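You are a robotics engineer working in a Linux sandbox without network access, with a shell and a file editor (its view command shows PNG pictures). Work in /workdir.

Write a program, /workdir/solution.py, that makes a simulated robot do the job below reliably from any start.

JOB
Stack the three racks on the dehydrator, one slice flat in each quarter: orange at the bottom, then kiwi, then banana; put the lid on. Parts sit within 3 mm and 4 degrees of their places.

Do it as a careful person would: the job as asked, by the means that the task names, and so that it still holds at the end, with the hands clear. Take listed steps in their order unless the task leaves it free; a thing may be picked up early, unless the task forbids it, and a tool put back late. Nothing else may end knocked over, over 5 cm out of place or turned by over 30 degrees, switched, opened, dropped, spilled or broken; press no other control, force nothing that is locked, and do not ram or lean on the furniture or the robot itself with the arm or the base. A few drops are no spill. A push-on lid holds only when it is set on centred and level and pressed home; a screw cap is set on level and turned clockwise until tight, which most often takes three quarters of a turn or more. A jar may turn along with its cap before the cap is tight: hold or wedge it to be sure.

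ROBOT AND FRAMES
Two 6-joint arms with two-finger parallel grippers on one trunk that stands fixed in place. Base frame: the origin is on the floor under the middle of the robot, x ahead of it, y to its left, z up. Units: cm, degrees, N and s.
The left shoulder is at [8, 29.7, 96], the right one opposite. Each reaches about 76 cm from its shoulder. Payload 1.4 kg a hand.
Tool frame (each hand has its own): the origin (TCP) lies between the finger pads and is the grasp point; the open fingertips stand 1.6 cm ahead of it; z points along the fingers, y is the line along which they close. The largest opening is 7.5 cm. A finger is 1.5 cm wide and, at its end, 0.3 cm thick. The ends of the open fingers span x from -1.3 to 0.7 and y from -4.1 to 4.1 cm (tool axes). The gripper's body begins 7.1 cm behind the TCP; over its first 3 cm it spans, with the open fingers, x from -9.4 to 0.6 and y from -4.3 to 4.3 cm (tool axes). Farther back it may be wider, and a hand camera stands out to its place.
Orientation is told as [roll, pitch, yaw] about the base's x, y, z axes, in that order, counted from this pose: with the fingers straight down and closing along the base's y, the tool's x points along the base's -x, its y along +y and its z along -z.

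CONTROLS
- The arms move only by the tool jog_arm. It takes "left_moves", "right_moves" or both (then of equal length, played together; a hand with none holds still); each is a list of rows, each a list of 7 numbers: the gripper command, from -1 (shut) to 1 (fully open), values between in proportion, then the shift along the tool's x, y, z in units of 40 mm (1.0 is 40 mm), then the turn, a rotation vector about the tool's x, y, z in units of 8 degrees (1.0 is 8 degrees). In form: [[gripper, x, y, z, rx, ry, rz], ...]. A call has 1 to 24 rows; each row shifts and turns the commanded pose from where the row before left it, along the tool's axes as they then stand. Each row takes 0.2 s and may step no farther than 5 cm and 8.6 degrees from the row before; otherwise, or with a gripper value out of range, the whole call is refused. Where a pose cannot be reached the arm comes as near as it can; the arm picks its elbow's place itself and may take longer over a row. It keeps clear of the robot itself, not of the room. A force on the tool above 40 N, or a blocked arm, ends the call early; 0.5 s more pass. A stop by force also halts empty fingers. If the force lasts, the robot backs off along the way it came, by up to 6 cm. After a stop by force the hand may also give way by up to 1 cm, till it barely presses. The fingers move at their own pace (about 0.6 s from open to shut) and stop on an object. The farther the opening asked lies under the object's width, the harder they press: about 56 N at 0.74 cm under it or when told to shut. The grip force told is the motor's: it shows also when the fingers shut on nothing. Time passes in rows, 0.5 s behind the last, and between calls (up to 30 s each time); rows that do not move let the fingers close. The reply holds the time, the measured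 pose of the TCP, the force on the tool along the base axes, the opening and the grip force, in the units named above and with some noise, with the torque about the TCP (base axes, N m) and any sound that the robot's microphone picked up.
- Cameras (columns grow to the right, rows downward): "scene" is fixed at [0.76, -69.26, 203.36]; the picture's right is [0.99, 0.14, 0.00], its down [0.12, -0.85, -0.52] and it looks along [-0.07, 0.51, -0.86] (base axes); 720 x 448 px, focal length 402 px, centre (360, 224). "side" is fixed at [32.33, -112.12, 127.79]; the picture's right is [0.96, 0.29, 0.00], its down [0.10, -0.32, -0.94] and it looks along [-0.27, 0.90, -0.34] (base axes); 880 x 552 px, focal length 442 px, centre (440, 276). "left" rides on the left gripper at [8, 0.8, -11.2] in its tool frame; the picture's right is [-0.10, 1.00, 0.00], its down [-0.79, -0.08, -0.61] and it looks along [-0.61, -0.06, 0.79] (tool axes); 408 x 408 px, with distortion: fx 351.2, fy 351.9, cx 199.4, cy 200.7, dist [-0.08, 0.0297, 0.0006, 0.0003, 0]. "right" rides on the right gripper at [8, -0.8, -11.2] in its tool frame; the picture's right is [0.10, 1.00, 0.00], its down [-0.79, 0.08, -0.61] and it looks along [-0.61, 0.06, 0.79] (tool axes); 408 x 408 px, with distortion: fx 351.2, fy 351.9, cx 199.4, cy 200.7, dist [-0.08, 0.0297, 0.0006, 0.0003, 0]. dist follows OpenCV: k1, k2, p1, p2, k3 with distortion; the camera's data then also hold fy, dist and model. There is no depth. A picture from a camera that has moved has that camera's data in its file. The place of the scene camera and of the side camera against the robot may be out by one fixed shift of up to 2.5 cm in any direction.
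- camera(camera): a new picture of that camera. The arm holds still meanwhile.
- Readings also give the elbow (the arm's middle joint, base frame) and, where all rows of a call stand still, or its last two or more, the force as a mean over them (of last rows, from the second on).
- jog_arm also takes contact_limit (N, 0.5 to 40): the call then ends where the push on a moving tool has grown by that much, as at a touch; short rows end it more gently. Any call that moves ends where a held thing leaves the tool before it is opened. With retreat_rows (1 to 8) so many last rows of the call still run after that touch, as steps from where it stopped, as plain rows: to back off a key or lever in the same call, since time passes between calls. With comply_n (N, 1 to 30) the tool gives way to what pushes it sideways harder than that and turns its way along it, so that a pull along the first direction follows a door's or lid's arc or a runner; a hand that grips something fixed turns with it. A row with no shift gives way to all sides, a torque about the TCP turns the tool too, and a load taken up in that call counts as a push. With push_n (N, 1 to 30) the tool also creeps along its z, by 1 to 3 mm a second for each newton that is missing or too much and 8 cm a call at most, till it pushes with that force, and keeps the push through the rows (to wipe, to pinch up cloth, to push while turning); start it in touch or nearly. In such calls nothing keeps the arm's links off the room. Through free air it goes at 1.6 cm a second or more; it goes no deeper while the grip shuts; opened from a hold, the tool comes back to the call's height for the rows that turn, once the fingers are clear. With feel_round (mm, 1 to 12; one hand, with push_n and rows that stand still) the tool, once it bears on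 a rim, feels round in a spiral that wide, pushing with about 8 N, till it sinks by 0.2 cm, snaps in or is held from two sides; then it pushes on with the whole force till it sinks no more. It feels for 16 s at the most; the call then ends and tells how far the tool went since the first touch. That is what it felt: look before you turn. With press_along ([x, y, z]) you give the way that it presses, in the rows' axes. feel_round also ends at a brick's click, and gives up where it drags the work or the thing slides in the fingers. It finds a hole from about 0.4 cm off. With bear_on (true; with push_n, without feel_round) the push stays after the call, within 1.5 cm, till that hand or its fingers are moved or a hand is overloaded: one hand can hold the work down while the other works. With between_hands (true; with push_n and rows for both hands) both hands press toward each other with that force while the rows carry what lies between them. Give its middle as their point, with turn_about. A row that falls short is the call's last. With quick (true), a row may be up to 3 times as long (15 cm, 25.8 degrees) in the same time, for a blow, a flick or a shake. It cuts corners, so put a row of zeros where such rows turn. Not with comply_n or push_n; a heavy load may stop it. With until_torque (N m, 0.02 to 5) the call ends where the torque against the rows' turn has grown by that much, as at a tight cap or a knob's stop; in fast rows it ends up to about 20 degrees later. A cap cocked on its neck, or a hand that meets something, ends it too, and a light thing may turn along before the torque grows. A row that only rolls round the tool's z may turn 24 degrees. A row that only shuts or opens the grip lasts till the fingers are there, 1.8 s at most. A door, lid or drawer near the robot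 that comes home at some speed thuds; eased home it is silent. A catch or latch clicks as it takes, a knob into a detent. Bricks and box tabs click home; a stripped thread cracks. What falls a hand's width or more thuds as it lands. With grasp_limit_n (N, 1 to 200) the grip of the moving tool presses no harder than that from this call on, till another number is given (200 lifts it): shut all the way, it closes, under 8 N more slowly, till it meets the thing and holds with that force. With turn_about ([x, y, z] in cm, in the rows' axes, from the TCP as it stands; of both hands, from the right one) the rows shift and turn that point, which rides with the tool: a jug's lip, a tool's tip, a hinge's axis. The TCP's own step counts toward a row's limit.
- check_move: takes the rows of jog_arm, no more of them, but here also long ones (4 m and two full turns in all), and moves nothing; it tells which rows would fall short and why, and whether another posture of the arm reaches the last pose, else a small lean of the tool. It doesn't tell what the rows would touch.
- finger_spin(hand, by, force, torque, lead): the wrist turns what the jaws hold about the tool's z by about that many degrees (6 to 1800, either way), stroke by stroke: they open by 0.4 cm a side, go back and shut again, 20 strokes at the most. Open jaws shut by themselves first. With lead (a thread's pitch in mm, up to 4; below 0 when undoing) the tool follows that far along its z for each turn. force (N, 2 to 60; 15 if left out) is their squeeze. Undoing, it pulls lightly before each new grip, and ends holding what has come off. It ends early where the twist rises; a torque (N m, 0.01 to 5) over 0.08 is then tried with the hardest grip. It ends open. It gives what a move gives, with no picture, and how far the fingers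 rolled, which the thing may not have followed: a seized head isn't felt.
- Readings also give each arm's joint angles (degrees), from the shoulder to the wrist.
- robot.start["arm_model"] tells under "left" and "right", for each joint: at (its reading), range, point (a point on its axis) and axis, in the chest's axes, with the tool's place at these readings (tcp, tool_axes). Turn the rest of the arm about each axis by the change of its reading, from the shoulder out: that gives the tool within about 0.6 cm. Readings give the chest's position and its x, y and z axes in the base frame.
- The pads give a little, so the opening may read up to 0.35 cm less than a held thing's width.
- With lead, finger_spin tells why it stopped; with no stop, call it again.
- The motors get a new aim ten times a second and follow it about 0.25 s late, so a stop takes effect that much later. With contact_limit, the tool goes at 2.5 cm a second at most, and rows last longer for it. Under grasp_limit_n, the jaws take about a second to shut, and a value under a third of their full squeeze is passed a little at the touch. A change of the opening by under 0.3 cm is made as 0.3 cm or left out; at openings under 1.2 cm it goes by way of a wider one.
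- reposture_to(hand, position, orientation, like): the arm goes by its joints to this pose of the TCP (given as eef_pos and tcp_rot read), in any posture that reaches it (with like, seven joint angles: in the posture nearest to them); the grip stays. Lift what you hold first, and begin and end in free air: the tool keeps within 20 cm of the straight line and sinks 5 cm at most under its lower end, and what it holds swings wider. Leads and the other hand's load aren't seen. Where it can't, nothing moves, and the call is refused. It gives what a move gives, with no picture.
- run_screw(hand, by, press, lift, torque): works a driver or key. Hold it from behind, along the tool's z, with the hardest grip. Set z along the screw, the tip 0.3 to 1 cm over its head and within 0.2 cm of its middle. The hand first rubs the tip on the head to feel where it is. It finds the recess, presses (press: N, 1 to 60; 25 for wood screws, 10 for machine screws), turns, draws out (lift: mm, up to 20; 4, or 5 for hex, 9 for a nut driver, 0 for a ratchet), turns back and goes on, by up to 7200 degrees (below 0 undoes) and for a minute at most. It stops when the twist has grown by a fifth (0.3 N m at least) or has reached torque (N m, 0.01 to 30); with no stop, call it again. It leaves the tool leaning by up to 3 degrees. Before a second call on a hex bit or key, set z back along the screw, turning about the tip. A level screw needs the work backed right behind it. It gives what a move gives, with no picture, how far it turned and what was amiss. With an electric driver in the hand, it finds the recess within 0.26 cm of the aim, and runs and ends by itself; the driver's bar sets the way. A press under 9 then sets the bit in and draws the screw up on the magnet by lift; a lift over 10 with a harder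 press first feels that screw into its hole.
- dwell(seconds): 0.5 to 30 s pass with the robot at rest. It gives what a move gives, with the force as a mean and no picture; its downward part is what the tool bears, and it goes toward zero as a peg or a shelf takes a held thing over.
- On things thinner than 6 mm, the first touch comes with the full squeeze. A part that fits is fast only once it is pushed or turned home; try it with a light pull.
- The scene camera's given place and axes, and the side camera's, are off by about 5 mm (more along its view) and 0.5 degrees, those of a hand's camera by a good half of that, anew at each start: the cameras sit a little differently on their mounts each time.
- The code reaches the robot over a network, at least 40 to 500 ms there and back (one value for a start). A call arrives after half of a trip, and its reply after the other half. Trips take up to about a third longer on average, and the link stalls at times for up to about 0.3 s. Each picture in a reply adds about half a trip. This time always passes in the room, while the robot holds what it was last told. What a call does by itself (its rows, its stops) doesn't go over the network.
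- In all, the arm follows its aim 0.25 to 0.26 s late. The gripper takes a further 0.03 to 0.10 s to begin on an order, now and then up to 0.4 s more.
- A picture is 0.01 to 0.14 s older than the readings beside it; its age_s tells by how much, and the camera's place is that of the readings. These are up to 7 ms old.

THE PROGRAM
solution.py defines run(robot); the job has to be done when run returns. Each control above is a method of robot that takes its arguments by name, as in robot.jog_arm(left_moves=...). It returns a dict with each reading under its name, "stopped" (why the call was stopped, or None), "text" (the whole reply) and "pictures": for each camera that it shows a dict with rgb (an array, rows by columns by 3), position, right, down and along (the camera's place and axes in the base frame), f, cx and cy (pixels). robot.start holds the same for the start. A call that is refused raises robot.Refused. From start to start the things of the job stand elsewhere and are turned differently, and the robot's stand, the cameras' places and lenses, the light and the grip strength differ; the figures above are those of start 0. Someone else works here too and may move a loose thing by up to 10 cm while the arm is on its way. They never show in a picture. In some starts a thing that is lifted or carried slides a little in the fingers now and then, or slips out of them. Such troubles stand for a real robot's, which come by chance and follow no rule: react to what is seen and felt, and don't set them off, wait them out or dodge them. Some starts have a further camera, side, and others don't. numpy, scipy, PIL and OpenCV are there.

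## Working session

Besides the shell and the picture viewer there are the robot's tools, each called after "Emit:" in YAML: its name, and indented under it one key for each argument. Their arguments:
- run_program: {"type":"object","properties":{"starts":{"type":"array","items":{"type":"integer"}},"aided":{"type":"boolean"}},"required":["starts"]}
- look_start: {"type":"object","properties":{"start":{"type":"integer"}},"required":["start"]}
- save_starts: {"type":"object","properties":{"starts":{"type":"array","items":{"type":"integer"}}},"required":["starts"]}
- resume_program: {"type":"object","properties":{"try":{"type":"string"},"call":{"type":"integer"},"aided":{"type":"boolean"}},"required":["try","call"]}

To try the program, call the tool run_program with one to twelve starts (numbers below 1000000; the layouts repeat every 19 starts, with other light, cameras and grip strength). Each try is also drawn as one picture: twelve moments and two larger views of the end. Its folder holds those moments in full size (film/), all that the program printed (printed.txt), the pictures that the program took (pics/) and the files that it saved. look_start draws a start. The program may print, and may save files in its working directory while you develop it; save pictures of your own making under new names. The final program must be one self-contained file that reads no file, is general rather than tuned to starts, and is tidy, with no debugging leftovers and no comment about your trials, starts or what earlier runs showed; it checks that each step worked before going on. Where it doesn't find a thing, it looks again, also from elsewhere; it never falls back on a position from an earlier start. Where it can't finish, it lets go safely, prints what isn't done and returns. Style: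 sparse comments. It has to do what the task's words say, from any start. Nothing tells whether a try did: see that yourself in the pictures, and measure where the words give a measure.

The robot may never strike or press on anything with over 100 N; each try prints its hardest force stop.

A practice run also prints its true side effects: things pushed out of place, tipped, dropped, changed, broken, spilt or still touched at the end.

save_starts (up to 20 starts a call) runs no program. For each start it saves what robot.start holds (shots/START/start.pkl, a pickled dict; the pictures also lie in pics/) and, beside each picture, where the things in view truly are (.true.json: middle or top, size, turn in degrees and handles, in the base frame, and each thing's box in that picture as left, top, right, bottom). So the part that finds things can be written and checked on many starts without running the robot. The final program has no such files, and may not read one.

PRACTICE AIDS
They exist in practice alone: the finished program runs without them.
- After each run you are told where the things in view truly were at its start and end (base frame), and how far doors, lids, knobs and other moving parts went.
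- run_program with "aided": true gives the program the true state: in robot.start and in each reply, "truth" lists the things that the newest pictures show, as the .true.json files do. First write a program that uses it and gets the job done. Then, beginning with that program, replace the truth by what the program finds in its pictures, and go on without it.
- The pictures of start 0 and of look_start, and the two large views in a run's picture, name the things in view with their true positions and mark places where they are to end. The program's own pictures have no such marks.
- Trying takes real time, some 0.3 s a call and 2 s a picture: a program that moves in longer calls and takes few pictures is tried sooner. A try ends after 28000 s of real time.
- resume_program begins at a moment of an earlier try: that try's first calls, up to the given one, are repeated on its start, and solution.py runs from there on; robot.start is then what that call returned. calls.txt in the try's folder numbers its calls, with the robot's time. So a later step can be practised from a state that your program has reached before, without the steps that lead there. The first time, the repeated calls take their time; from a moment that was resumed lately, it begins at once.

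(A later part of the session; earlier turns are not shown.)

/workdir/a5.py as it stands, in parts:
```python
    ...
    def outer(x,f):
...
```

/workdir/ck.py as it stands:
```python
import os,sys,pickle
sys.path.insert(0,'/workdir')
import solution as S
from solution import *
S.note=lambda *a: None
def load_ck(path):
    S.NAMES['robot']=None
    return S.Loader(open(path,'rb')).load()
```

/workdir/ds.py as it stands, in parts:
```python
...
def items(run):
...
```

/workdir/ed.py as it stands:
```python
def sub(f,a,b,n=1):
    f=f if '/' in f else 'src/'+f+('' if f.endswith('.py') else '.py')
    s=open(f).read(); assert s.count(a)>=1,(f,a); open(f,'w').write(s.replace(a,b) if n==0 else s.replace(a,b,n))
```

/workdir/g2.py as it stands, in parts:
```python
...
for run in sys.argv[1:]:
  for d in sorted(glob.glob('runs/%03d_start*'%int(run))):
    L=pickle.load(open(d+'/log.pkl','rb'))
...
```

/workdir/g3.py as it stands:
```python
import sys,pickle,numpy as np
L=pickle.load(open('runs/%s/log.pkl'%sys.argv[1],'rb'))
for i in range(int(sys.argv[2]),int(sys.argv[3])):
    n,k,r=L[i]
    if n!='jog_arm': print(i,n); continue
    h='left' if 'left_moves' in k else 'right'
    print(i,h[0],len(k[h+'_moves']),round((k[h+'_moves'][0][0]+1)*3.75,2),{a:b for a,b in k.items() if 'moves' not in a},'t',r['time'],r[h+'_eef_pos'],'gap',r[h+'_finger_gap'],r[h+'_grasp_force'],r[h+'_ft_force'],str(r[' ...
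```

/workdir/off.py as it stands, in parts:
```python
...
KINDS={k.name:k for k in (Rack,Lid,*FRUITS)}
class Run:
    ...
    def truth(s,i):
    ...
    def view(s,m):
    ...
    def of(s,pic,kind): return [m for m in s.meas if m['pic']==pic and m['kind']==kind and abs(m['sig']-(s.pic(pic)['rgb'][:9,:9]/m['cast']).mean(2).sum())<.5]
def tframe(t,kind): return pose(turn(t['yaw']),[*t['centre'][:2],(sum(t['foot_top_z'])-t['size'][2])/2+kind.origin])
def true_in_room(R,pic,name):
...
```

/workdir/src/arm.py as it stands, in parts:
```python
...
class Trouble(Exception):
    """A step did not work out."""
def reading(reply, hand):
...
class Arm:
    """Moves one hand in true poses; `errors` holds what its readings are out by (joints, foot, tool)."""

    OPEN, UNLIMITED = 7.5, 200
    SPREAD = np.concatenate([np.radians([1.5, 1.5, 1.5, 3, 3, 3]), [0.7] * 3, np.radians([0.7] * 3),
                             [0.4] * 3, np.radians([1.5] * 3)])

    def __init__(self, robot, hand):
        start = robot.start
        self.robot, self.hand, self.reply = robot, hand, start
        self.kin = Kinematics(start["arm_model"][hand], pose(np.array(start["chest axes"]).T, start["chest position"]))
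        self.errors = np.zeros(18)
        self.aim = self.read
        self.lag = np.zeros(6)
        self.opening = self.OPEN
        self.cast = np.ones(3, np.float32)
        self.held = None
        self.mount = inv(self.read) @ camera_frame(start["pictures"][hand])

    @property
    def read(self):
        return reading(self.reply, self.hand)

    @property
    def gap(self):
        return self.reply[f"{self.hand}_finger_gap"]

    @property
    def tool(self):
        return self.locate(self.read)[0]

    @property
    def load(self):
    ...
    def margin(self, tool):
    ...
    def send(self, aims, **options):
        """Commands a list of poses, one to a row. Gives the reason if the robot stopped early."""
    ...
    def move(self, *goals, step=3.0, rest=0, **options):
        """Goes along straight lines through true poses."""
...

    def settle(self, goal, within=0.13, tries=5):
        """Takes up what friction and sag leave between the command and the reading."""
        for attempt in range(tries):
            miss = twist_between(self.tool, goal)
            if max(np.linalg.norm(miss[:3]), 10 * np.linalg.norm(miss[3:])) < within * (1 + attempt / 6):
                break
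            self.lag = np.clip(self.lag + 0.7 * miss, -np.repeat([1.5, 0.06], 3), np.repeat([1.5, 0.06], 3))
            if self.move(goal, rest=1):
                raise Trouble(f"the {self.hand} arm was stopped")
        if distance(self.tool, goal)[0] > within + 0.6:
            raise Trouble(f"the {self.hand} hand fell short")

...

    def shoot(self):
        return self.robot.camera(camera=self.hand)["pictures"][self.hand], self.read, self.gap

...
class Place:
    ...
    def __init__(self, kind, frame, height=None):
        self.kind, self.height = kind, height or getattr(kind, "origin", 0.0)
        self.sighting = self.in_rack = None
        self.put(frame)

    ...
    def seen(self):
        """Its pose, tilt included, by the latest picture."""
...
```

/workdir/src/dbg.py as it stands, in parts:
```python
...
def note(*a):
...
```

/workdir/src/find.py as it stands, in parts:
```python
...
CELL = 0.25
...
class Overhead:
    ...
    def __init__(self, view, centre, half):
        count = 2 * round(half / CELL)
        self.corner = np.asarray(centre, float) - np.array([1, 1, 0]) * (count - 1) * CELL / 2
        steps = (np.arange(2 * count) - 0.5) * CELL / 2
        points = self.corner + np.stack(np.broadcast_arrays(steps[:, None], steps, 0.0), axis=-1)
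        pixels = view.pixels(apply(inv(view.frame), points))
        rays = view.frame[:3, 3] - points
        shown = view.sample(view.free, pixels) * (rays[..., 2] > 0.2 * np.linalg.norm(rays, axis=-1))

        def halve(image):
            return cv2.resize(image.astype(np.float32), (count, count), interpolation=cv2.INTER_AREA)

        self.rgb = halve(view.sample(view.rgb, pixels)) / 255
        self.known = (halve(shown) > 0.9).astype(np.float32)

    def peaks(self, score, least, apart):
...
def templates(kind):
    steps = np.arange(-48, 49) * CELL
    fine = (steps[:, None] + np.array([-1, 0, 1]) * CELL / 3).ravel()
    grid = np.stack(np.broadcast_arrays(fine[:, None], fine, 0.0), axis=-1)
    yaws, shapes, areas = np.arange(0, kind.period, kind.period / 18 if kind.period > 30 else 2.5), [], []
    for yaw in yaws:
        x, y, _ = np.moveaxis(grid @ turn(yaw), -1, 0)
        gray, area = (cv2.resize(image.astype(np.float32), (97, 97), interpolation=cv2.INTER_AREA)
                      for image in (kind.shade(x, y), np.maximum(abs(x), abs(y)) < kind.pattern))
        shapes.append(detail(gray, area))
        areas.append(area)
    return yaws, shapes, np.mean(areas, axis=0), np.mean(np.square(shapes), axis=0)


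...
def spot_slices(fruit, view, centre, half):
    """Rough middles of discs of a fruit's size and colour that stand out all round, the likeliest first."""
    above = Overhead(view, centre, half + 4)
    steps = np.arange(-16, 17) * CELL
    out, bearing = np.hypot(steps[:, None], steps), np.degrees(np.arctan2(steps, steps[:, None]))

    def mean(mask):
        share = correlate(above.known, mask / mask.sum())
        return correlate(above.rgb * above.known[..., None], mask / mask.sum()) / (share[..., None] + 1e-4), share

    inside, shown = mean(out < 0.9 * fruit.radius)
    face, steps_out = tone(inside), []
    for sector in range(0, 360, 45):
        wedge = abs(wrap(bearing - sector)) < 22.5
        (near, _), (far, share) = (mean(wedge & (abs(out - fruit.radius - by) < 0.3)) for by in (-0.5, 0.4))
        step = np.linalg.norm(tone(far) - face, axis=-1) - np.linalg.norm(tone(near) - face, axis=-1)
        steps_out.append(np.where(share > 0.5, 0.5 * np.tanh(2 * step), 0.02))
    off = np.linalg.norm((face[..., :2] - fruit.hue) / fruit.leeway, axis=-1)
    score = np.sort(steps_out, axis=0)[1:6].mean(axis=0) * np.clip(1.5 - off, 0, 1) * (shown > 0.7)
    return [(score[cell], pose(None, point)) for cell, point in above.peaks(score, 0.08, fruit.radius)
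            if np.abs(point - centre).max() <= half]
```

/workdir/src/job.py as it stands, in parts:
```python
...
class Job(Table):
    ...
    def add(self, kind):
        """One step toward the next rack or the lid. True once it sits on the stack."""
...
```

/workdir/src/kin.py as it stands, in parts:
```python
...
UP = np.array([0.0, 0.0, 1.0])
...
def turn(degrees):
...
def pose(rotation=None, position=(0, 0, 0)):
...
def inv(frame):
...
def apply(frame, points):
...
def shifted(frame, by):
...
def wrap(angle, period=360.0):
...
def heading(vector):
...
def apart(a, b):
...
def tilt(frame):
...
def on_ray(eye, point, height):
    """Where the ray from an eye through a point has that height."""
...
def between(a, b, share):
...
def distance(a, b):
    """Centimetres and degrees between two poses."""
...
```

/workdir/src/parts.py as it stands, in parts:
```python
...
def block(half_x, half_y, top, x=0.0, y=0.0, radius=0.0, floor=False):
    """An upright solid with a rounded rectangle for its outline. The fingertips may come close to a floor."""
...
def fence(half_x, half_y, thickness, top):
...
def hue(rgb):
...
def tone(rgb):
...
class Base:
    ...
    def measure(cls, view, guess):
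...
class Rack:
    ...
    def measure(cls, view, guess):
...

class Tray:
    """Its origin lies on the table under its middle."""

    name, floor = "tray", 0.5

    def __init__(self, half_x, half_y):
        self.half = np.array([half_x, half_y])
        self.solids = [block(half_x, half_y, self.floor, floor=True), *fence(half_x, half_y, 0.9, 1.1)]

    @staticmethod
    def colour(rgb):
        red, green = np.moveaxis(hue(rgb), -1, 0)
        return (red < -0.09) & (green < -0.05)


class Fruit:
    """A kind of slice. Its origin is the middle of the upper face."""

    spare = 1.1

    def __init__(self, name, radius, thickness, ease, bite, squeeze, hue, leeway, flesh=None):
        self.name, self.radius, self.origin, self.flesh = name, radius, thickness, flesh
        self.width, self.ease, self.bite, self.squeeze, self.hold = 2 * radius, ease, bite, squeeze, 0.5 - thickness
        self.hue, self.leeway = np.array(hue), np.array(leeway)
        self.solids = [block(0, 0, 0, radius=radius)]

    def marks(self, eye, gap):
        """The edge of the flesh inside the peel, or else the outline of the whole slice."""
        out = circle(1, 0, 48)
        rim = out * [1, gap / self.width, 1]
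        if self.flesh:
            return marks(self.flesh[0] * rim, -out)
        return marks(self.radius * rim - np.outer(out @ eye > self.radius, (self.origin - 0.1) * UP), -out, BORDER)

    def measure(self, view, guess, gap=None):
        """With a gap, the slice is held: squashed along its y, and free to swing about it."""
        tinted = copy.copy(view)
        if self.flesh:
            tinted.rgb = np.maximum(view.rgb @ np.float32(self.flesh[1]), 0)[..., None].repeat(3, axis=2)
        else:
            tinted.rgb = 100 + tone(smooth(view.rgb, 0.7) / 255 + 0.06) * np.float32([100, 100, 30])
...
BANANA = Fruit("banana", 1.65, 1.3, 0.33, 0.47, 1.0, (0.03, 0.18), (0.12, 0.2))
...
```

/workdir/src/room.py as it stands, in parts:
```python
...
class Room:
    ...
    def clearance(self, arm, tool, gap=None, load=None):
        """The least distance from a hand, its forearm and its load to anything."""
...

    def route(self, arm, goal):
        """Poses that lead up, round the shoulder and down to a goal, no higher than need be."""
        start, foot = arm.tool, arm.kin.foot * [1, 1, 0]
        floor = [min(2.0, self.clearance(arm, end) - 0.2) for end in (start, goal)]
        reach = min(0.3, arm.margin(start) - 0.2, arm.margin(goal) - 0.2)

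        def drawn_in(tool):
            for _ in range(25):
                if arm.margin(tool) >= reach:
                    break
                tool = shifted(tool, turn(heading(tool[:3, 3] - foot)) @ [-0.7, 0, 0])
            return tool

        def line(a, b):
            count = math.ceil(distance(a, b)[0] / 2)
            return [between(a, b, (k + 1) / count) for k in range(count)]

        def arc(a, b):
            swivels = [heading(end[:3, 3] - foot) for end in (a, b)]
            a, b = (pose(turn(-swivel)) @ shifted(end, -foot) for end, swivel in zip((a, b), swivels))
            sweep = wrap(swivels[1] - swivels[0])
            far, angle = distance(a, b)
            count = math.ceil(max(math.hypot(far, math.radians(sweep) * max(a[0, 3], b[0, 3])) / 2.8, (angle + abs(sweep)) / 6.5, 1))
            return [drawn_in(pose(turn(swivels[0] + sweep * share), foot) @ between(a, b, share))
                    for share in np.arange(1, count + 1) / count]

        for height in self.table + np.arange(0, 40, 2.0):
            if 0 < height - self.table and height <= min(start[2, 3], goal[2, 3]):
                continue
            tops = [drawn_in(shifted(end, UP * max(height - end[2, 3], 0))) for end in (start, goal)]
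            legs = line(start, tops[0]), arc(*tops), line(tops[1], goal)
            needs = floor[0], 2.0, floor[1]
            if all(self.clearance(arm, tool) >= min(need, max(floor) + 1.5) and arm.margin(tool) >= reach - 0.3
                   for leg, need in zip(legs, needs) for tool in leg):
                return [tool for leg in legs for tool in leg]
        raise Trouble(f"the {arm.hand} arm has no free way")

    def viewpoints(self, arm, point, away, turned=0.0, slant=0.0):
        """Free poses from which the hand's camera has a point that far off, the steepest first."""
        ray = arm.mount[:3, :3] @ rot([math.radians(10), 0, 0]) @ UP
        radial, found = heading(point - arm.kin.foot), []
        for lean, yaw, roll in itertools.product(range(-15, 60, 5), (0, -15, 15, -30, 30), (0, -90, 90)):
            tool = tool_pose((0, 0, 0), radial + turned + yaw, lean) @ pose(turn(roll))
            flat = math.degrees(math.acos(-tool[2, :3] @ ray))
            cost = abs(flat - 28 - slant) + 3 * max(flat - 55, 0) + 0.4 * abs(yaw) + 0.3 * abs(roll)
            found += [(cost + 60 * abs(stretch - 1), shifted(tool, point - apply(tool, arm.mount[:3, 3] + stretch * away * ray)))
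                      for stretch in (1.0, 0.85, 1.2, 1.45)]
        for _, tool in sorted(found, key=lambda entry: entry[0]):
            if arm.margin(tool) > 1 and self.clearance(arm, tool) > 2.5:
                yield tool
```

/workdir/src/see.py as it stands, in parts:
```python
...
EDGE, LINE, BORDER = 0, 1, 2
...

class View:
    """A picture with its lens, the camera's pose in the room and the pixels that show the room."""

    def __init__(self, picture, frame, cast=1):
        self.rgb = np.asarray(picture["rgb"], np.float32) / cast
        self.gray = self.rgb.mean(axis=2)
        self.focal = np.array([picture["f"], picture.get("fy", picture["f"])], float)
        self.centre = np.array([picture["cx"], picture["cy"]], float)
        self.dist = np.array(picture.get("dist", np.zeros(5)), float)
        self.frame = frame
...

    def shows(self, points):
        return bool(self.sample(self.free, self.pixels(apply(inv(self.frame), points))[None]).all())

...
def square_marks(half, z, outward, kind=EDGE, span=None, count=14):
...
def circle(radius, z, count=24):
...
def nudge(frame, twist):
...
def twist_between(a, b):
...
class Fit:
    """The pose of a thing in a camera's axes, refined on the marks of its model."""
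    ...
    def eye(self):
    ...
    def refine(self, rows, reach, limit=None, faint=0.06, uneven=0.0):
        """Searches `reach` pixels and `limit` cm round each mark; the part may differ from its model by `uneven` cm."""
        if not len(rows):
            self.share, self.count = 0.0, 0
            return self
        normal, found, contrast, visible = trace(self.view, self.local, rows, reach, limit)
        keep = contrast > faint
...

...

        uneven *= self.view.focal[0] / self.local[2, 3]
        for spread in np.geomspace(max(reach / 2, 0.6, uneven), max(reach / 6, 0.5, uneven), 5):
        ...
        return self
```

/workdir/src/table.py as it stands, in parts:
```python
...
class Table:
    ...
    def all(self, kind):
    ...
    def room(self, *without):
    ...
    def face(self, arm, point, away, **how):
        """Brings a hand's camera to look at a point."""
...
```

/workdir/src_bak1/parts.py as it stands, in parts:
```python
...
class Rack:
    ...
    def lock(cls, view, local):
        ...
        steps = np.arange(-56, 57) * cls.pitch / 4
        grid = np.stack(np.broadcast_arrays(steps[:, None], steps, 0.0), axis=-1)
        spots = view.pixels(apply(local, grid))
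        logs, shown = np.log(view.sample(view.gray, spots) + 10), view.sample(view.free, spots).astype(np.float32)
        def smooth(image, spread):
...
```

```bash
cd /workdir && cat >> st2.py <<'E'
    for nm,f in (('true',lambda r:r['true']),('meas-true',lambda r:r['meas']-r['true']),('hand',lambda r:r['put'][:2]),('release',lambda r:r['rel'][:2]),('true-hand-rel',lambda r:r['true']-r['put'][:2]-r['rel'][:2])):
        A=np.array([f(r) for r in R]); A=A[abs(A).max(1)<6]
        if len(A): print(k,nm,len(A),'mean',A.mean(0),'sd',A.std(0),end=' | ')
    print()
E
python3 st2.py 23 24 2>&1 | tail -5 | cut -c1-400
```

```text
Traceback (most recent call last):
  File "/workdir/st2.py", line 15, in <module>
    if w[3]=='load': load=nums(l.split('[')[2])
                               ~~~~~~~~~~~~^^^
IndexError: list index out of range
```

```bash
cd /workdir && sed -i "s/if w\[3\]=='load': load=/if w[3]=='load' and w[4]!='none': load=/" st2.py && python3 st2.py 23 24 2>&1 | tail -5 | cut -c1-400
```

```text
banana true [ 0.2 -0.7] [ 1.5  1.2]
banana put [-0.0 -0.0  1.2] [ 0.5  0.3  0.6]
banana rel [ 0.1 -0.0 -2.1] [ 0.4  0.4  0.9]
 meas-true [ 0.5  0.1] [ 0.6  0.6] true-hand [ 1.5  1.1]
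banana true 31 mean [ 0.2 -0.7] sd [ 1.5  1.2] | banana meas-true 31 mean [ 0.5  0.1] sd [ 0.6  0.6] | banana hand 31 mean [-0.0 -0.0] sd [ 0.5  0.3] | banana release 31 mean [ 0.1 -0.0] sd [ 0.4  0.4] | banana true-hand-rel 31 mean [ 0.1 -0.6] sd [ 1.4  1.1] | 
```

```bash
cd /workdir && cat > t4.py <<'E'
from off import *
import sys
rows=[]
for d in sorted(sum((glob.glob('runs/%03d_start*'%int(r)) for r in sys.argv[1:]),[])):
    run=(int(d[5:8]),int(d.split('start')[1])); R=Run(run)
    by={}
    for m in R.meas: by.setdefault((m['pic'],round(m['sig'])),[]).append(m)
    for (pic,_),ms in by.items():
        if pic>200 or pic<24: continue
        rk=[m for m in ms if m['kind']=='rack' and m['fit'] and m['fit'][0][2,3]>80]
        T=R.truth(pic); racks=[t for t in T if 'rack' in t['name'] and t['centre'][2]>80]
        if not rk or not racks: continue
        F=rk[-1]['fit'][0]; r=tframe(max(racks,key=lambda t:t['centre'][2]),Rack); dd=heading(F[:3,0])-heading(r[:3,0]); r=r@pose(turn(dd-wrap(dd,90))); eye=apply(inv(F),rk[-1]['frame'][:3,3])
        for m in ms:
            if m['kind'] in('rack','lid') or not m['fit']: continue
            k=KINDS[m['kind']]; p=apply(inv(F),m['fit'][0][:3,3])
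            if abs(p[2]-k.origin)>1 or abs(p[:2]).max()>8: continue
            q=on_ray(eye,p,k.origin+.025); ts=[apply(inv(r),t['centre']) for t in T if k.name in t['name'] and t['tilt']<3]
            if not ts: continue
            t=min(ts,key=lambda t:np.linalg.norm(t-q)); e=turn(-heading(q-eye))@(q-t)*10
            rows.append(('okb'.index(k.name[0]),m['fit'][2],m['fit'][1],np.degrees(np.arctan2(eye[2]-q[2],apart(eye,q))),np.linalg.norm(eye-q),rk[-1]['fit'][2],*e[:2],run[0],run[1],pic))
A=np.array(rows); print(len(A)); 
for r in A[np.hypot(A[:,6],A[:,7])>2.6][:14]: print(r)
A=A[np.hypot(A[:,6],A[:,7])<5]
for k in range(3):
  for lo,hi in((0,30),(30,40),(40,50),(50,90)):
    print('okb'[k],lo,hi,*['c%d+ n%d m%s s%s |'%(a,len(B),B[:,6:8].mean(0).round(1),B[:,6:8].std(0).round(1)) for a,b in((0,30),(30,40),(40,99)) for B in [A[(A[:,0]==k)&(A[:,3]>=lo)&(A[:,3]<hi)&(A[:,1]>=a)&(A[:,1]<b)]] if len(B)])
E
python3 t4.py 23 24 2>&1 | tail -28 | cut -c1-200
```

```text
743
[  1.    46.     0.96  56.55  21.86 396.    26.94  64.38  23.     4.    65.  ]
[  1.    44.     0.92  57.18  21.91 401.    27.02  64.3   23.     4.    67.  ]
[  1.    42.     0.88  56.88  21.98 401.    27.17  64.2   23.     4.    69.  ]
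[  1.    44.     0.92  56.83  22.07 403.    27.41  64.21  23.     4.    71.  ]
[  1.    45.     0.94  57.1   21.96 396.    27.08  64.36  23.     4.    73.  ]
[  1.    43.     0.9   56.46  22.02 394.    27.42  64.18  23.     4.    75.  ]
[  1.    44.     0.92  56.8   22.01 394.    26.78  64.44  23.     4.    77.  ]
[  1.    44.     0.92  57.16  22.02 394.    27.08  64.39  23.     4.    79.  ]
[  1.    44.     0.92  57.1   21.99 405.    27.21  64.24  23.     4.    81.  ]
[  1.    43.     0.9   56.75  22.08 401.    27.39  64.17  23.     4.    83.  ]
[  1.    44.     0.92  56.98  21.98 401.    27.68  64.07  23.     4.    85.  ]
[  1.    45.     0.94  56.68  22.11 397.    27.6   64.11  23.     4.    87.  ]
[  1.    43.     0.9   56.86  22.01 401.    26.83  64.44  23.     4.    89.  ]
[  1.    44.     0.92  56.72  22.12 395.    27.66  64.11  23.     4.    91.  ]
o 0 30 c0+ n3 m[-0.2 -0.3] s[0.2 0.4] | c30+ n4 m[-0.4  0.3] s[0.8 0.3] | c40+ n30 m[0.1 0.4] s[0.4 0.4] |
o 30 40 c0+ n12 m[0.4 0.1] s[0.2 0.9] | c30+ n15 m[ 0.1 -0. ] s[0.5 0.7] | c40+ n52 m[0.3 0.1] s[0.5 0.6] |
o 40 50 c0+ n4 m[ 0.2 -0.5] s[0.1 0.5] | c30+ n18 m[0.2 0. ] s[0.6 1. ] | c40+ n53 m[ 0.1 -0.2] s[0.5 0.5] |
o 50 90 c0+ n4 m[ 0.1 -0.2] s[0.4 0.1] | c30+ n10 m[0.2 0.2] s[0.6 0.6] | c40+ n75 m[ 0.1 -0.2] s[0.5 0.4] |
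k 0 30 c0+ n1 m[-1.  -0.6] s[0. 0.] | c30+ n3 m[-0.3 -0.2] s[0.1 0.3] | c40+ n22 m[-0.4 -0.1] s[0.3 0.2] |
k 30 40 c0+ n1 m[ 0.5 -0.5] s[0. 0.] | c30+ n4 m[-1.1 -0.1] s[0.6 0.5] | c40+ n36 m[ 0.4 -0.4] s[0.6 0.4] |
k 40 50 c0+ n7 m[-0.  -0.4] s[0.5 0.5] | c30+ n23 m[-0.2 -0.3] s[0.4 0.3] | c40+ n66 m[-0.2 -0.2] s[0.4 0.5] |
k 50 90 c0+ n2 m[-1.2 -0.3] s[0. 0.] | c40+ n85 m[ 0.3 -0. ] s[0.6 0.5] |
b 0 30
b 30 40 c0+ n1 m[-0.5 -0.9] s[0. 0.] | c30+ n4 m[0.2 0.4] s[0.2 0.1] | c40+ n11 m[ 0.  -0.6] s[0.2 0.6] |
b 40 50 c0+ n2 m[ 1.1 -0.6] s[0.  0.2] | c30+ n6 m[0.9 0.1] s[0.8 0.4] | c40+ n54 m[ 0.5 -0.1] s[0.6 0.5] |
b 50 90 c0+ n2 m[-0.6  0.5] s[0.  0.1] | c30+ n3 m[0.1 0.3] s[0.8 0.2] | c40+ n54 m[0.3 0.2] s[0.6 0.4] |
```

```bash
cd /workdir && cat > t5.py <<'E'
from off import *
import sys
rows=[]; ev=set()
for d in sorted(sum((glob.glob('runs/%03d_start*'%int(r)) for r in sys.argv[1:]),[])):
    run=(int(d[5:8]),int(d.split('start')[1])); R=Run(run)
    for m in R.meas:
        if m['kind'] in('rack','lid') or not m['fit'] or m['pic']<24 or m['pic']>150 or tilt(m['guess'])>0.01: continue
        rows.append(('okb'.index(m['kind'][0]),np.linalg.norm(m['frame'][:3,3]-m['guess'][:3,3]),m['fit'][0][2,3]-m['guess'][2,3]))
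    for p in range(24,min(len(R.calls),150)):
        for t in R.truth(p):
            z=t['foot_top_z'][0]
            if 'slice' in t['name'] and t['tilt']>5 and (run,t['name'],t['tilt']//4) not in ev: ev.add((run,t['name'],t['tilt']//4)); print(run,p,t['name'][0],t['centre'],t['tilt'],end='; ')
A=np.array(rows); print()
for k in range(3):
  for lo,hi in((0,21),(21,27),(27,35),(35,60)):
    B=A[(A[:,0]==k)&(A[:,1]>=lo)&(A[:,1]<hi),2]; print('okb'[k],lo,hi,len(B),np.percentile(B,[0.5,5,50,95,99.5]))
E
python3 t5.py 23 24 2>&1 | tail -14 | cut -c1-1800
```

```text
(23, 4) 63 k [47.2, 21.0, 86.3] 7; (24, 6) 84 k [46.8, 1.4, 75.8] 21; 
o 0 21 314 [-0.5  -0.19  0.07  0.25  0.32]
o 21 27 199 [-0.57 -0.11  0.11  0.29  0.43]
o 27 35 26 [-0.28 -0.19  0.16  0.37  0.69]
o 35 60 44 [-0.1  -0.06  0.24  0.76  0.79]
k 0 21 231 [-0.33 -0.1   0.03  0.16  0.6 ]
k 21 27 220 [-0.12 -0.09  0.01  0.23  0.81]
k 27 35 35 [-0.26 -0.19 -0.06  0.08  0.74]
k 35 60 52 [-0.33 -0.3  -0.08  0.16  0.2 ]
b 0 21 175 [-0.3  -0.21 -0.    0.2   0.47]
b 21 27 97 [-0.31 -0.24  0.01  0.44  0.89]
b 27 35 20 [-0.18  0.11  0.42  0.79  1.  ]
b 35 60 65 [-0.47 -0.31 -0.03  0.44  0.68]
```

```bash
cd /workdir && python3 - <<'E' 2>&1 | tail -22 | cut -c1-200
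from ed import sub
sub('find','above.peaks(score, 0.08, fruit.radius)','above.peaks(score, 0.015, fruit.radius)')
from off import *
R=Run((24,6)); m=R.of(74,'kiwi')[0]; v=R.view(m); c=np.array([44.93,1.44,75.64])
print([(round(s,3),g[:3,3]-c,bool(BANANA.measure(v,g))) for s,g in spot_slices(BANANA,v,c,5)])
# weak candidates in rack and tray pictures: real or not
import collections
C=collections.Counter()
for run in ((24,0),(24,7),(24,14),(23,13),(23,15),(23,16),(24,6)):
    R=Run(run); seen=set()
    for m in R.meas:
        if m['kind'] not in ('banana','kiwi') or m['pic'] in seen or not 24<m['pic']<110 or tilt(m['guess'])>.01: continue
        seen.add(m['pic']); v=R.view(m)
        if abs(m['sig']-v.gray[:9,:9].sum())>.5: continue
        c=m['guess'][:3,3]+[0,0,BANANA.origin-KINDS[m['kind']].origin]
        for s,g in spot_slices(BANANA,v,c,10):
            real=any(np.linalg.norm(np.array(t['centre'])-g[:3,3])<2.2 for t in R.truth(m['pic']) if 'banana' in t['name'])
            C[c[2]>80,'%.2f'%min(s//.02*.02,.08),real,bool(BANANA.measure(v,g))]+=1
for z in (False,True):
  for s in sorted({k[1] for k in C}): print('rack' if z else 'tray',s,'real fit/nofit',C[z,s,True,True],C[z,s,True,False],'ghost',C[z,s,False,True],C[z,s,False,False])
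E
```

```text
[(np.float64(0.07), array([-0.12, -0.63,  0.  ]), True), (np.float64(0.029), array([3.62, 1.87, 0.  ]), False)]
tray 0.00 real fit/nofit 2 0 ghost 0 63
tray 0.02 real fit/nofit 1 0 ghost 0 166
tray 0.04 real fit/nofit 1 0 ghost 0 102
tray 0.06 real fit/nofit 1 0 ghost 0 91
tray 0.08 real fit/nofit 106 3 ghost 0 56
rack 0.00 real fit/nofit 0 1 ghost 0 73
rack 0.02 real fit/nofit 0 2 ghost 0 590
rack 0.04 real fit/nofit 0 5 ghost 1 523
rack 0.06 real fit/nofit 0 2 ghost 0 226
rack 0.08 real fit/nofit 121 1 ghost 0 179
```

```bash
cd /workdir && cp -r src src_026 && python3 - <<'E'
from ed import sub
sub('find','above.peaks(score, 0.015, fruit.radius)','above.peaks(score, 0.08, fruit.radius)')

# ---- see
sub('see','''    def shows(self, points):''','''    def tinted(self, channels):
        """The same view of a picture that was worked out from this one."""
        view = copy.copy(self)
        view.rgb = (np.atleast_3d(channels) * np.ones(3)).astype(np.float32)
        return view

    def shows(self, points):''')
sub('see','''class View:
''','''def level_grid(steps):
    return np.stack(np.broadcast_arrays(steps[:, None], steps, 0.0), axis=-1)


class View:
''')
sub('see','''        grid = np.stack(np.broadcast_arrays(steps[:, None], steps, 0.0), axis=-1)
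''','''        grid = level_grid(steps)
''')
sub('see','uneven *= self.view.focal[0] / self.local[2, 3]','uneven *= self.view.focal[0] / np.linalg.norm(self.eye)')
sub('find','self.corner + np.stack(np.broadcast_arrays(steps[:, None], steps, 0.0), axis=-1)','self.corner + level_grid(steps)')
sub('find','''    fine = (steps[:, None] + np.array([-1, 0, 1]) * CELL / 3).ravel()
    grid = np.stack(np.broadcast_arrays(fine[:, None], fine, 0.0), axis=-1)
''','''    grid = level_grid((steps[:, None] + np.array([-1, 0, 1]) * CELL / 3).ravel())
''')

# ---- parts
s=open('src/parts.py').read(); s=s[:s.index('class Tray:')]+'''class Tray:
    """Its origin lies on the table under its middle."""

    name, origin, floor, top = "tray", 0.0, 0.5, 1.3
    half = np.array([15.6, 11.1])
    solids = [block(*half, floor, floor=True), *fence(*half, 0.8, top)]

    @staticmethod
    def colour(rgb):
        red, green = np.moveaxis(hue(rgb), -1, 0)
        return (red < -0.09) & (green < -0.05)

    @classmethod
    def marks(cls, eye):
        """The outline: the foot of the walls that face the eye and the top of the others."""
        rows = square_marks(1, 0, -1, span=0.8, count=25)
        rows[:, :2] *= cls.half
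        rows[:, 2] = np.where(np.sum((eye - rows[:, :3]) * rows[:, 3:6], axis=1) < 0, 0.3, cls.top)
        return rows

    @classmethod
    def measure(cls, view, guess):
        blueness = 100 - 60 * hue(smooth(view.rgb, 0.7) / 255 + 0.03).sum(axis=2)
        fit = Fit(view.tinted(blueness), inv(view.frame) @ guess, [0.3, 0.3, 0.01], [0.02, 0.02, 0.3])
        for reach in (18, 9, 4):
            fit.refine(cls.marks(fit.eye), reach, limit=1.2, uneven=0.08)
        return fit if fit.share > 0.5 and fit.count >= 8 else None


class Fruit:
    """A kind of slice. Its origin is the middle of the upper face."""

    spare = 1.1

    def __init__(self, name, radius, thickness, ease, hue, leeway, flesh=None):
        self.name, self.radius, self.origin, self.flesh = name, radius, thickness, flesh
        self.width, self.ease, self.hold = 2 * radius, ease, 0.5 - thickness
        self.hue, self.leeway = np.array(hue), np.array(leeway)
        self.solids = [block(0, 0, 0, radius=radius)]

    def marks(self, eye, gap):
        """The edge of the flesh inside the peel, or else the outline of the whole slice."""
        out = circle(1, 0, 48)
        rim = out * [1, gap / self.width, 1]
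        if self.flesh:
            return marks(self.flesh[0] * rim, -out)
        return marks(self.radius * rim - np.outer(out @ eye > self.radius, (self.origin - 0.1) * UP), -out, BORDER)

    def measure(self, view, guess, gap=None):
        """With a gap, the slice is held: squashed along its y, and free to swing about it."""
        if self.flesh:
            view = view.tinted(np.maximum(view.rgb @ np.float32(self.flesh[1]), 0))
        else:
            view = view.tinted(100 + tone(smooth(view.rgb, 0.7) / 255 + 0.06) * np.float32([100, 100, 30]))

        def fitted(rise, sway):
            fit = Fit(view, inv(view.frame) @ guess, [1, 1, rise], [*sway, 0.5])
            for reach, limit in ((14, 0.7), (8, 0.4), (5, 0.25), (4, 0.2)):
                fit.refine(self.marks(fit.eye, gap or self.width), reach, limit=limit, faint=0.03, uneven=0.03 * self.radius)
            return fit

        fit = fitted(0.4, (0.5, 4 if gap else 0.5))
        if 0.3 < fit.share < 0.75:
            tipped = fitted(1.0, (15, 15))
            fit = tipped if tipped.share > max(fit.share + 0.15, 0.8) and tipped.count >= 30 else fit
        return fit if fit.share > 0.65 and fit.count >= 16 else None


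ORANGE = Fruit("orange", 2.75, 1.1, 0.07, (0.27, 0.55), (0.18, 0.25), flesh=(2.585, (0, 1, 0)))
KIWI = Fruit("kiwi", 2.3, 1.1, -0.03, (-0.22, 0.85), (0.15, 0.42), flesh=(2.18, (-0.6, 1.6, -0.8)))
BANANA = Fruit("banana", 1.65, 1.3, 0.05, (0.03, 0.18), (0.12, 0.2))
FRUITS = (ORANGE, KIWI, BANANA)
'''
open('src/parts.py','w').write(s)

# ---- arm
sub('arm','''    @property
    def tool(self):''','''    @property
    def force(self):
        return np.linalg.norm(self.reply[f"{self.hand}_ft_force"])

    @property
    def tool(self):''')
sub('arm','''    OPEN, UNLIMITED = 7.5, 200
''','''    OPEN, UNLIMITED, TOUCH = 7.5, 200, 9
''')
s=open('src/arm.py').read(); a=s.index('    def settle('); b=s.index('    def shoot(')
s=s[:a]+'''    def creep(self, goal, step=1.5):
        """Goes to a pose next to things, and backs off if the hand comes to bear on one."""
        start = self.tool
        for limit in (8, 14, 22):
            stopped = self.move(goal, step=step, rest=1, contact_limit=limit)
            if self.force > self.TOUCH and (self.send([self.aim] * 3) or self.force > self.TOUCH):
                self.lag = np.zeros(6)
                self.move(start)
                raise Trouble(f"the {self.hand} hand met something")
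            if not stopped:
                return
        raise Trouble(f"the {self.hand} arm was stopped")

    def reach(self, goal, within, step=1.5):
        """Goes to a pose and takes up what friction and sag leave between the command and the reading."""
        self.creep(goal, step)
        for attempt in range(5):
            miss = twist_between(self.tool, goal)
            if max(np.linalg.norm(miss[:3]), 10 * np.linalg.norm(miss[3:])) < within * (1 + attempt / 6):
                break
            self.lag = np.clip(self.lag + 0.7 * miss, -np.repeat([1.5, 0.06], 3), np.repeat([1.5, 0.06], 3))
            self.creep(goal)
        if distance(self.tool, goal)[0] > within + 0.6:
            raise Trouble(f"the {self.hand} hand fell short")

    def haul(self, shift):
        """Moves the hand against a steady resistance, then takes the strain off."""
        start, easy, length = self.tool, self.lag, np.linalg.norm(shift)
        for _ in range(24):
            done = (self.tool - start)[:3, 3] @ shift / length
            if done > length - 0.3 or self.force > 25 or self.tool[2, 3] > start[2, 3] + 0.5:
                break
            goal = shifted(start, shift * min(done + 0.8, length) / length)
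            if self.send([nudge(self.aim, 0.7 * twist_between(self.tool, goal))] * 2):
                break
            note("haul", (self.tool - start)[:3, 3], twist_between(start, self.tool), self.reply[f"{self.hand}_ft_force"])
        self.lag = easy
        self.move(shifted(start, (self.tool - start)[:3, 3] * [1, 1, 0]), step=0.5, rest=1)

    def grip(self, opening, force=None):
        self.opening = min(opening, self.OPEN)
        self.send([self.aim] * (2 if force else 1), **({"grasp_limit_n": force} if force else {}))
        return self.gap

    def pinch(self, opening):
        """Closes to an opening and then by the least step that the jaws make, so that they never stall on soft food."""
        before = self.grip(opening, self.UNLIMITED)
        for less in (0.21, 0.25):
            if self.grip(before - less) < before - 0.1:
                break
        note("pinch", before, self.gap, self.reply[f"{self.hand}_grasp_force"])

    def presses(self):
        """Whether the jaws bear on something; a light grip takes several readings to tell."""
        evidence = 0.0
        for _ in range(8):
            evidence += self.reply[f"{self.hand}_grasp_force"] - 0.25
            if abs(evidence) > 0.6:
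                break
            self.send([self.aim])
        return evidence > 0

'''+s[b:]
s=s.replace('''        self.kind, self.height = kind, height or getattr(kind, "origin", 0.0)
        self.sighting = self.in_rack = None
''','''        self.kind, self.height = kind, height or kind.origin
        self.sighting = self.in_rack = None
        self.fixes = 0
''').replace('''    @property
    def centre(self):''','''    def fix(self, point):
        """Takes in a measurement of where it lies in its rack."""
        agrees = self.fixes and self.in_rack is not None and apart(point, self.in_rack) < 0.3
        self.in_rack, self.fixes = (point + self.in_rack) / 2 if agrees else point, self.fixes + 1

    @property
    def centre(self):''')
open('src/arm.py','w').write(s)

# ---- room
s=open('src/room.py').read(); a=s.index('    def route('); b=s.index('    def viewpoints(')
s=s[:a]+'''    def route(self, arm, goal):
        """Poses that lead up, round the shoulder and down to a goal, no higher than need be."""
        start, foot = arm.tool, arm.kin.foot * [1, 1, 0]
        ends = [self.clearance(arm, end) - 0.2 for end in (start, goal)]
        reach = min(0.3, arm.margin(start) - 0.2, arm.margin(goal) - 0.2)

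        def drawn_in(tool):
            for _ in range(25):
                if arm.margin(tool) >= reach:
                    break
                tool = shifted(tool, turn(heading(tool[:3, 3] - foot)) @ [-0.7, 0, 0])
            return tool

        def climb(end, height):
            rise = max(height - end[2, 3], 0)
            return [drawn_in(shifted(end, UP * by)) for by in np.linspace(0, rise, math.ceil(rise / 2) + 1)]

        def arc(a, b):
            swivels = [heading(end[:3, 3] - foot) for end in (a, b)]
            a, b = (pose(turn(-swivel)) @ shifted(end, -foot) for end, swivel in zip((a, b), swivels))
            sweep = wrap(swivels[1] - swivels[0])
            far, angle = distance(a, b)
            count = math.ceil(max(math.hypot(far, math.radians(sweep) * max(a[0, 3], b[0, 3])) / 2.8, (angle + abs(sweep)) / 6.5, 1))
            return [drawn_in(pose(turn(swivels[0] + sweep * share), foot) @ between(a, b, share))
                    for share in np.arange(1, count + 1) / count]

        for wanted, height in itertools.product((2.0, 1.0, 0.4), self.table + np.arange(0, 40, 2.0)):
            if 0 < height - self.table and height <= min(start[2, 3], goal[2, 3]):
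                continue
            up, down = climb(start, height), climb(goal, height)[::-1]
            legs = up[1:], arc(up[-1], down[0]), down[1:]
            needs = np.minimum([ends[0], max(max(ends) + 1.5, 1), ends[1]], wanted) - np.array([0.3, 0, 0.3]) * (wanted < 1)
            if all(self.clearance(arm, tool) >= need and arm.margin(tool) >= reach - 0.3
                   for leg, need in zip(legs, needs) for tool in leg):
                return [tool for leg in legs for tool in leg]
        raise Trouble(f"the {arm.hand} arm has no free way")

'''+s[b:]
open('src/room.py','w').write(s)
E
grep -h STOP runs/02[346]_*/notes.txt | cut -d' ' -f5- | sed 's/[0-9.]\+/N/g' | sort | uniq -c | cut -c1-250; python3 g3.py 024_start10 545 556 2>&1 | cut -c1-200 | tail -14
```

```text
      1 stopped in row N (left hand): the force on the tool passed its limit at N N (the readings are from after the stop); the commanded pose is now the measured one
     41 stopped in row N (left hand): the held thing left the tool; the commanded pose is now the measured one
      6 stopped in row N (right hand): the held thing left the tool; the commanded pose is now the measured one
545 l 2 4.0 {'grasp_limit_n': 1.0} t 1000.7 [56.69, -8.52, 77.6] gap 4.36 0.7 [-2.1, 1.8, 5.6] None
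546 l 2 4.0 {} t 1002.2 [55.95, -8.3, 78.0] gap 3.96 0.1 [-1.9, 1.5, 0.0] stopped in row 2 (left hand): the held thing left the tool; the commanded pose is now the measured one
547 l 1 4.0 {} t 1003.2 [55.95, -8.35, 78.1] gap 3.96 0.0 [-1.5, 0.8, -0.1] None
548 l 1 4.0 {} t 1004.2 [55.95, -8.35, 78.1] gap 3.96 0.0 [-0.5, -0.3, 0.8] None
549 l 1 4.0 {} t 1005.2 [55.95, -8.35, 78.1] gap 3.96 0.1 [-0.6, 1.2, 0.2] None
550 l 1 4.0 {} t 1006.2 [55.95, -8.35, 78.1] gap 3.96 0.0 [-1.0, 0.8, -0.4] None
551 l 1 4.0 {} t 1007.2 [55.95, -8.35, 78.1] gap 3.96 0.1 [0.2, 0.2, -0.4] None
552 l 1 4.0 {} t 1008.3 [55.95, -8.35, 78.1] gap 3.96 0.1 [-1.3, 0.9, 0.3] None
553 l 2 5.46 {} t 1009.8 [55.95, -8.35, 78.1] gap 5.45 0.0 [-0.3, 0.1, 0.7] None
554 l 1 5.46 {} t 1010.8 [55.62, -8.04, 79.16] gap 5.45 0.2 [-1.4, -0.5, 0.0] None
555 l 1 5.46 {} t 1012.5 [55.27, -7.8, 79.97] gap 5.45 0.0 [-1.3, 1.4, -0.1] None
```

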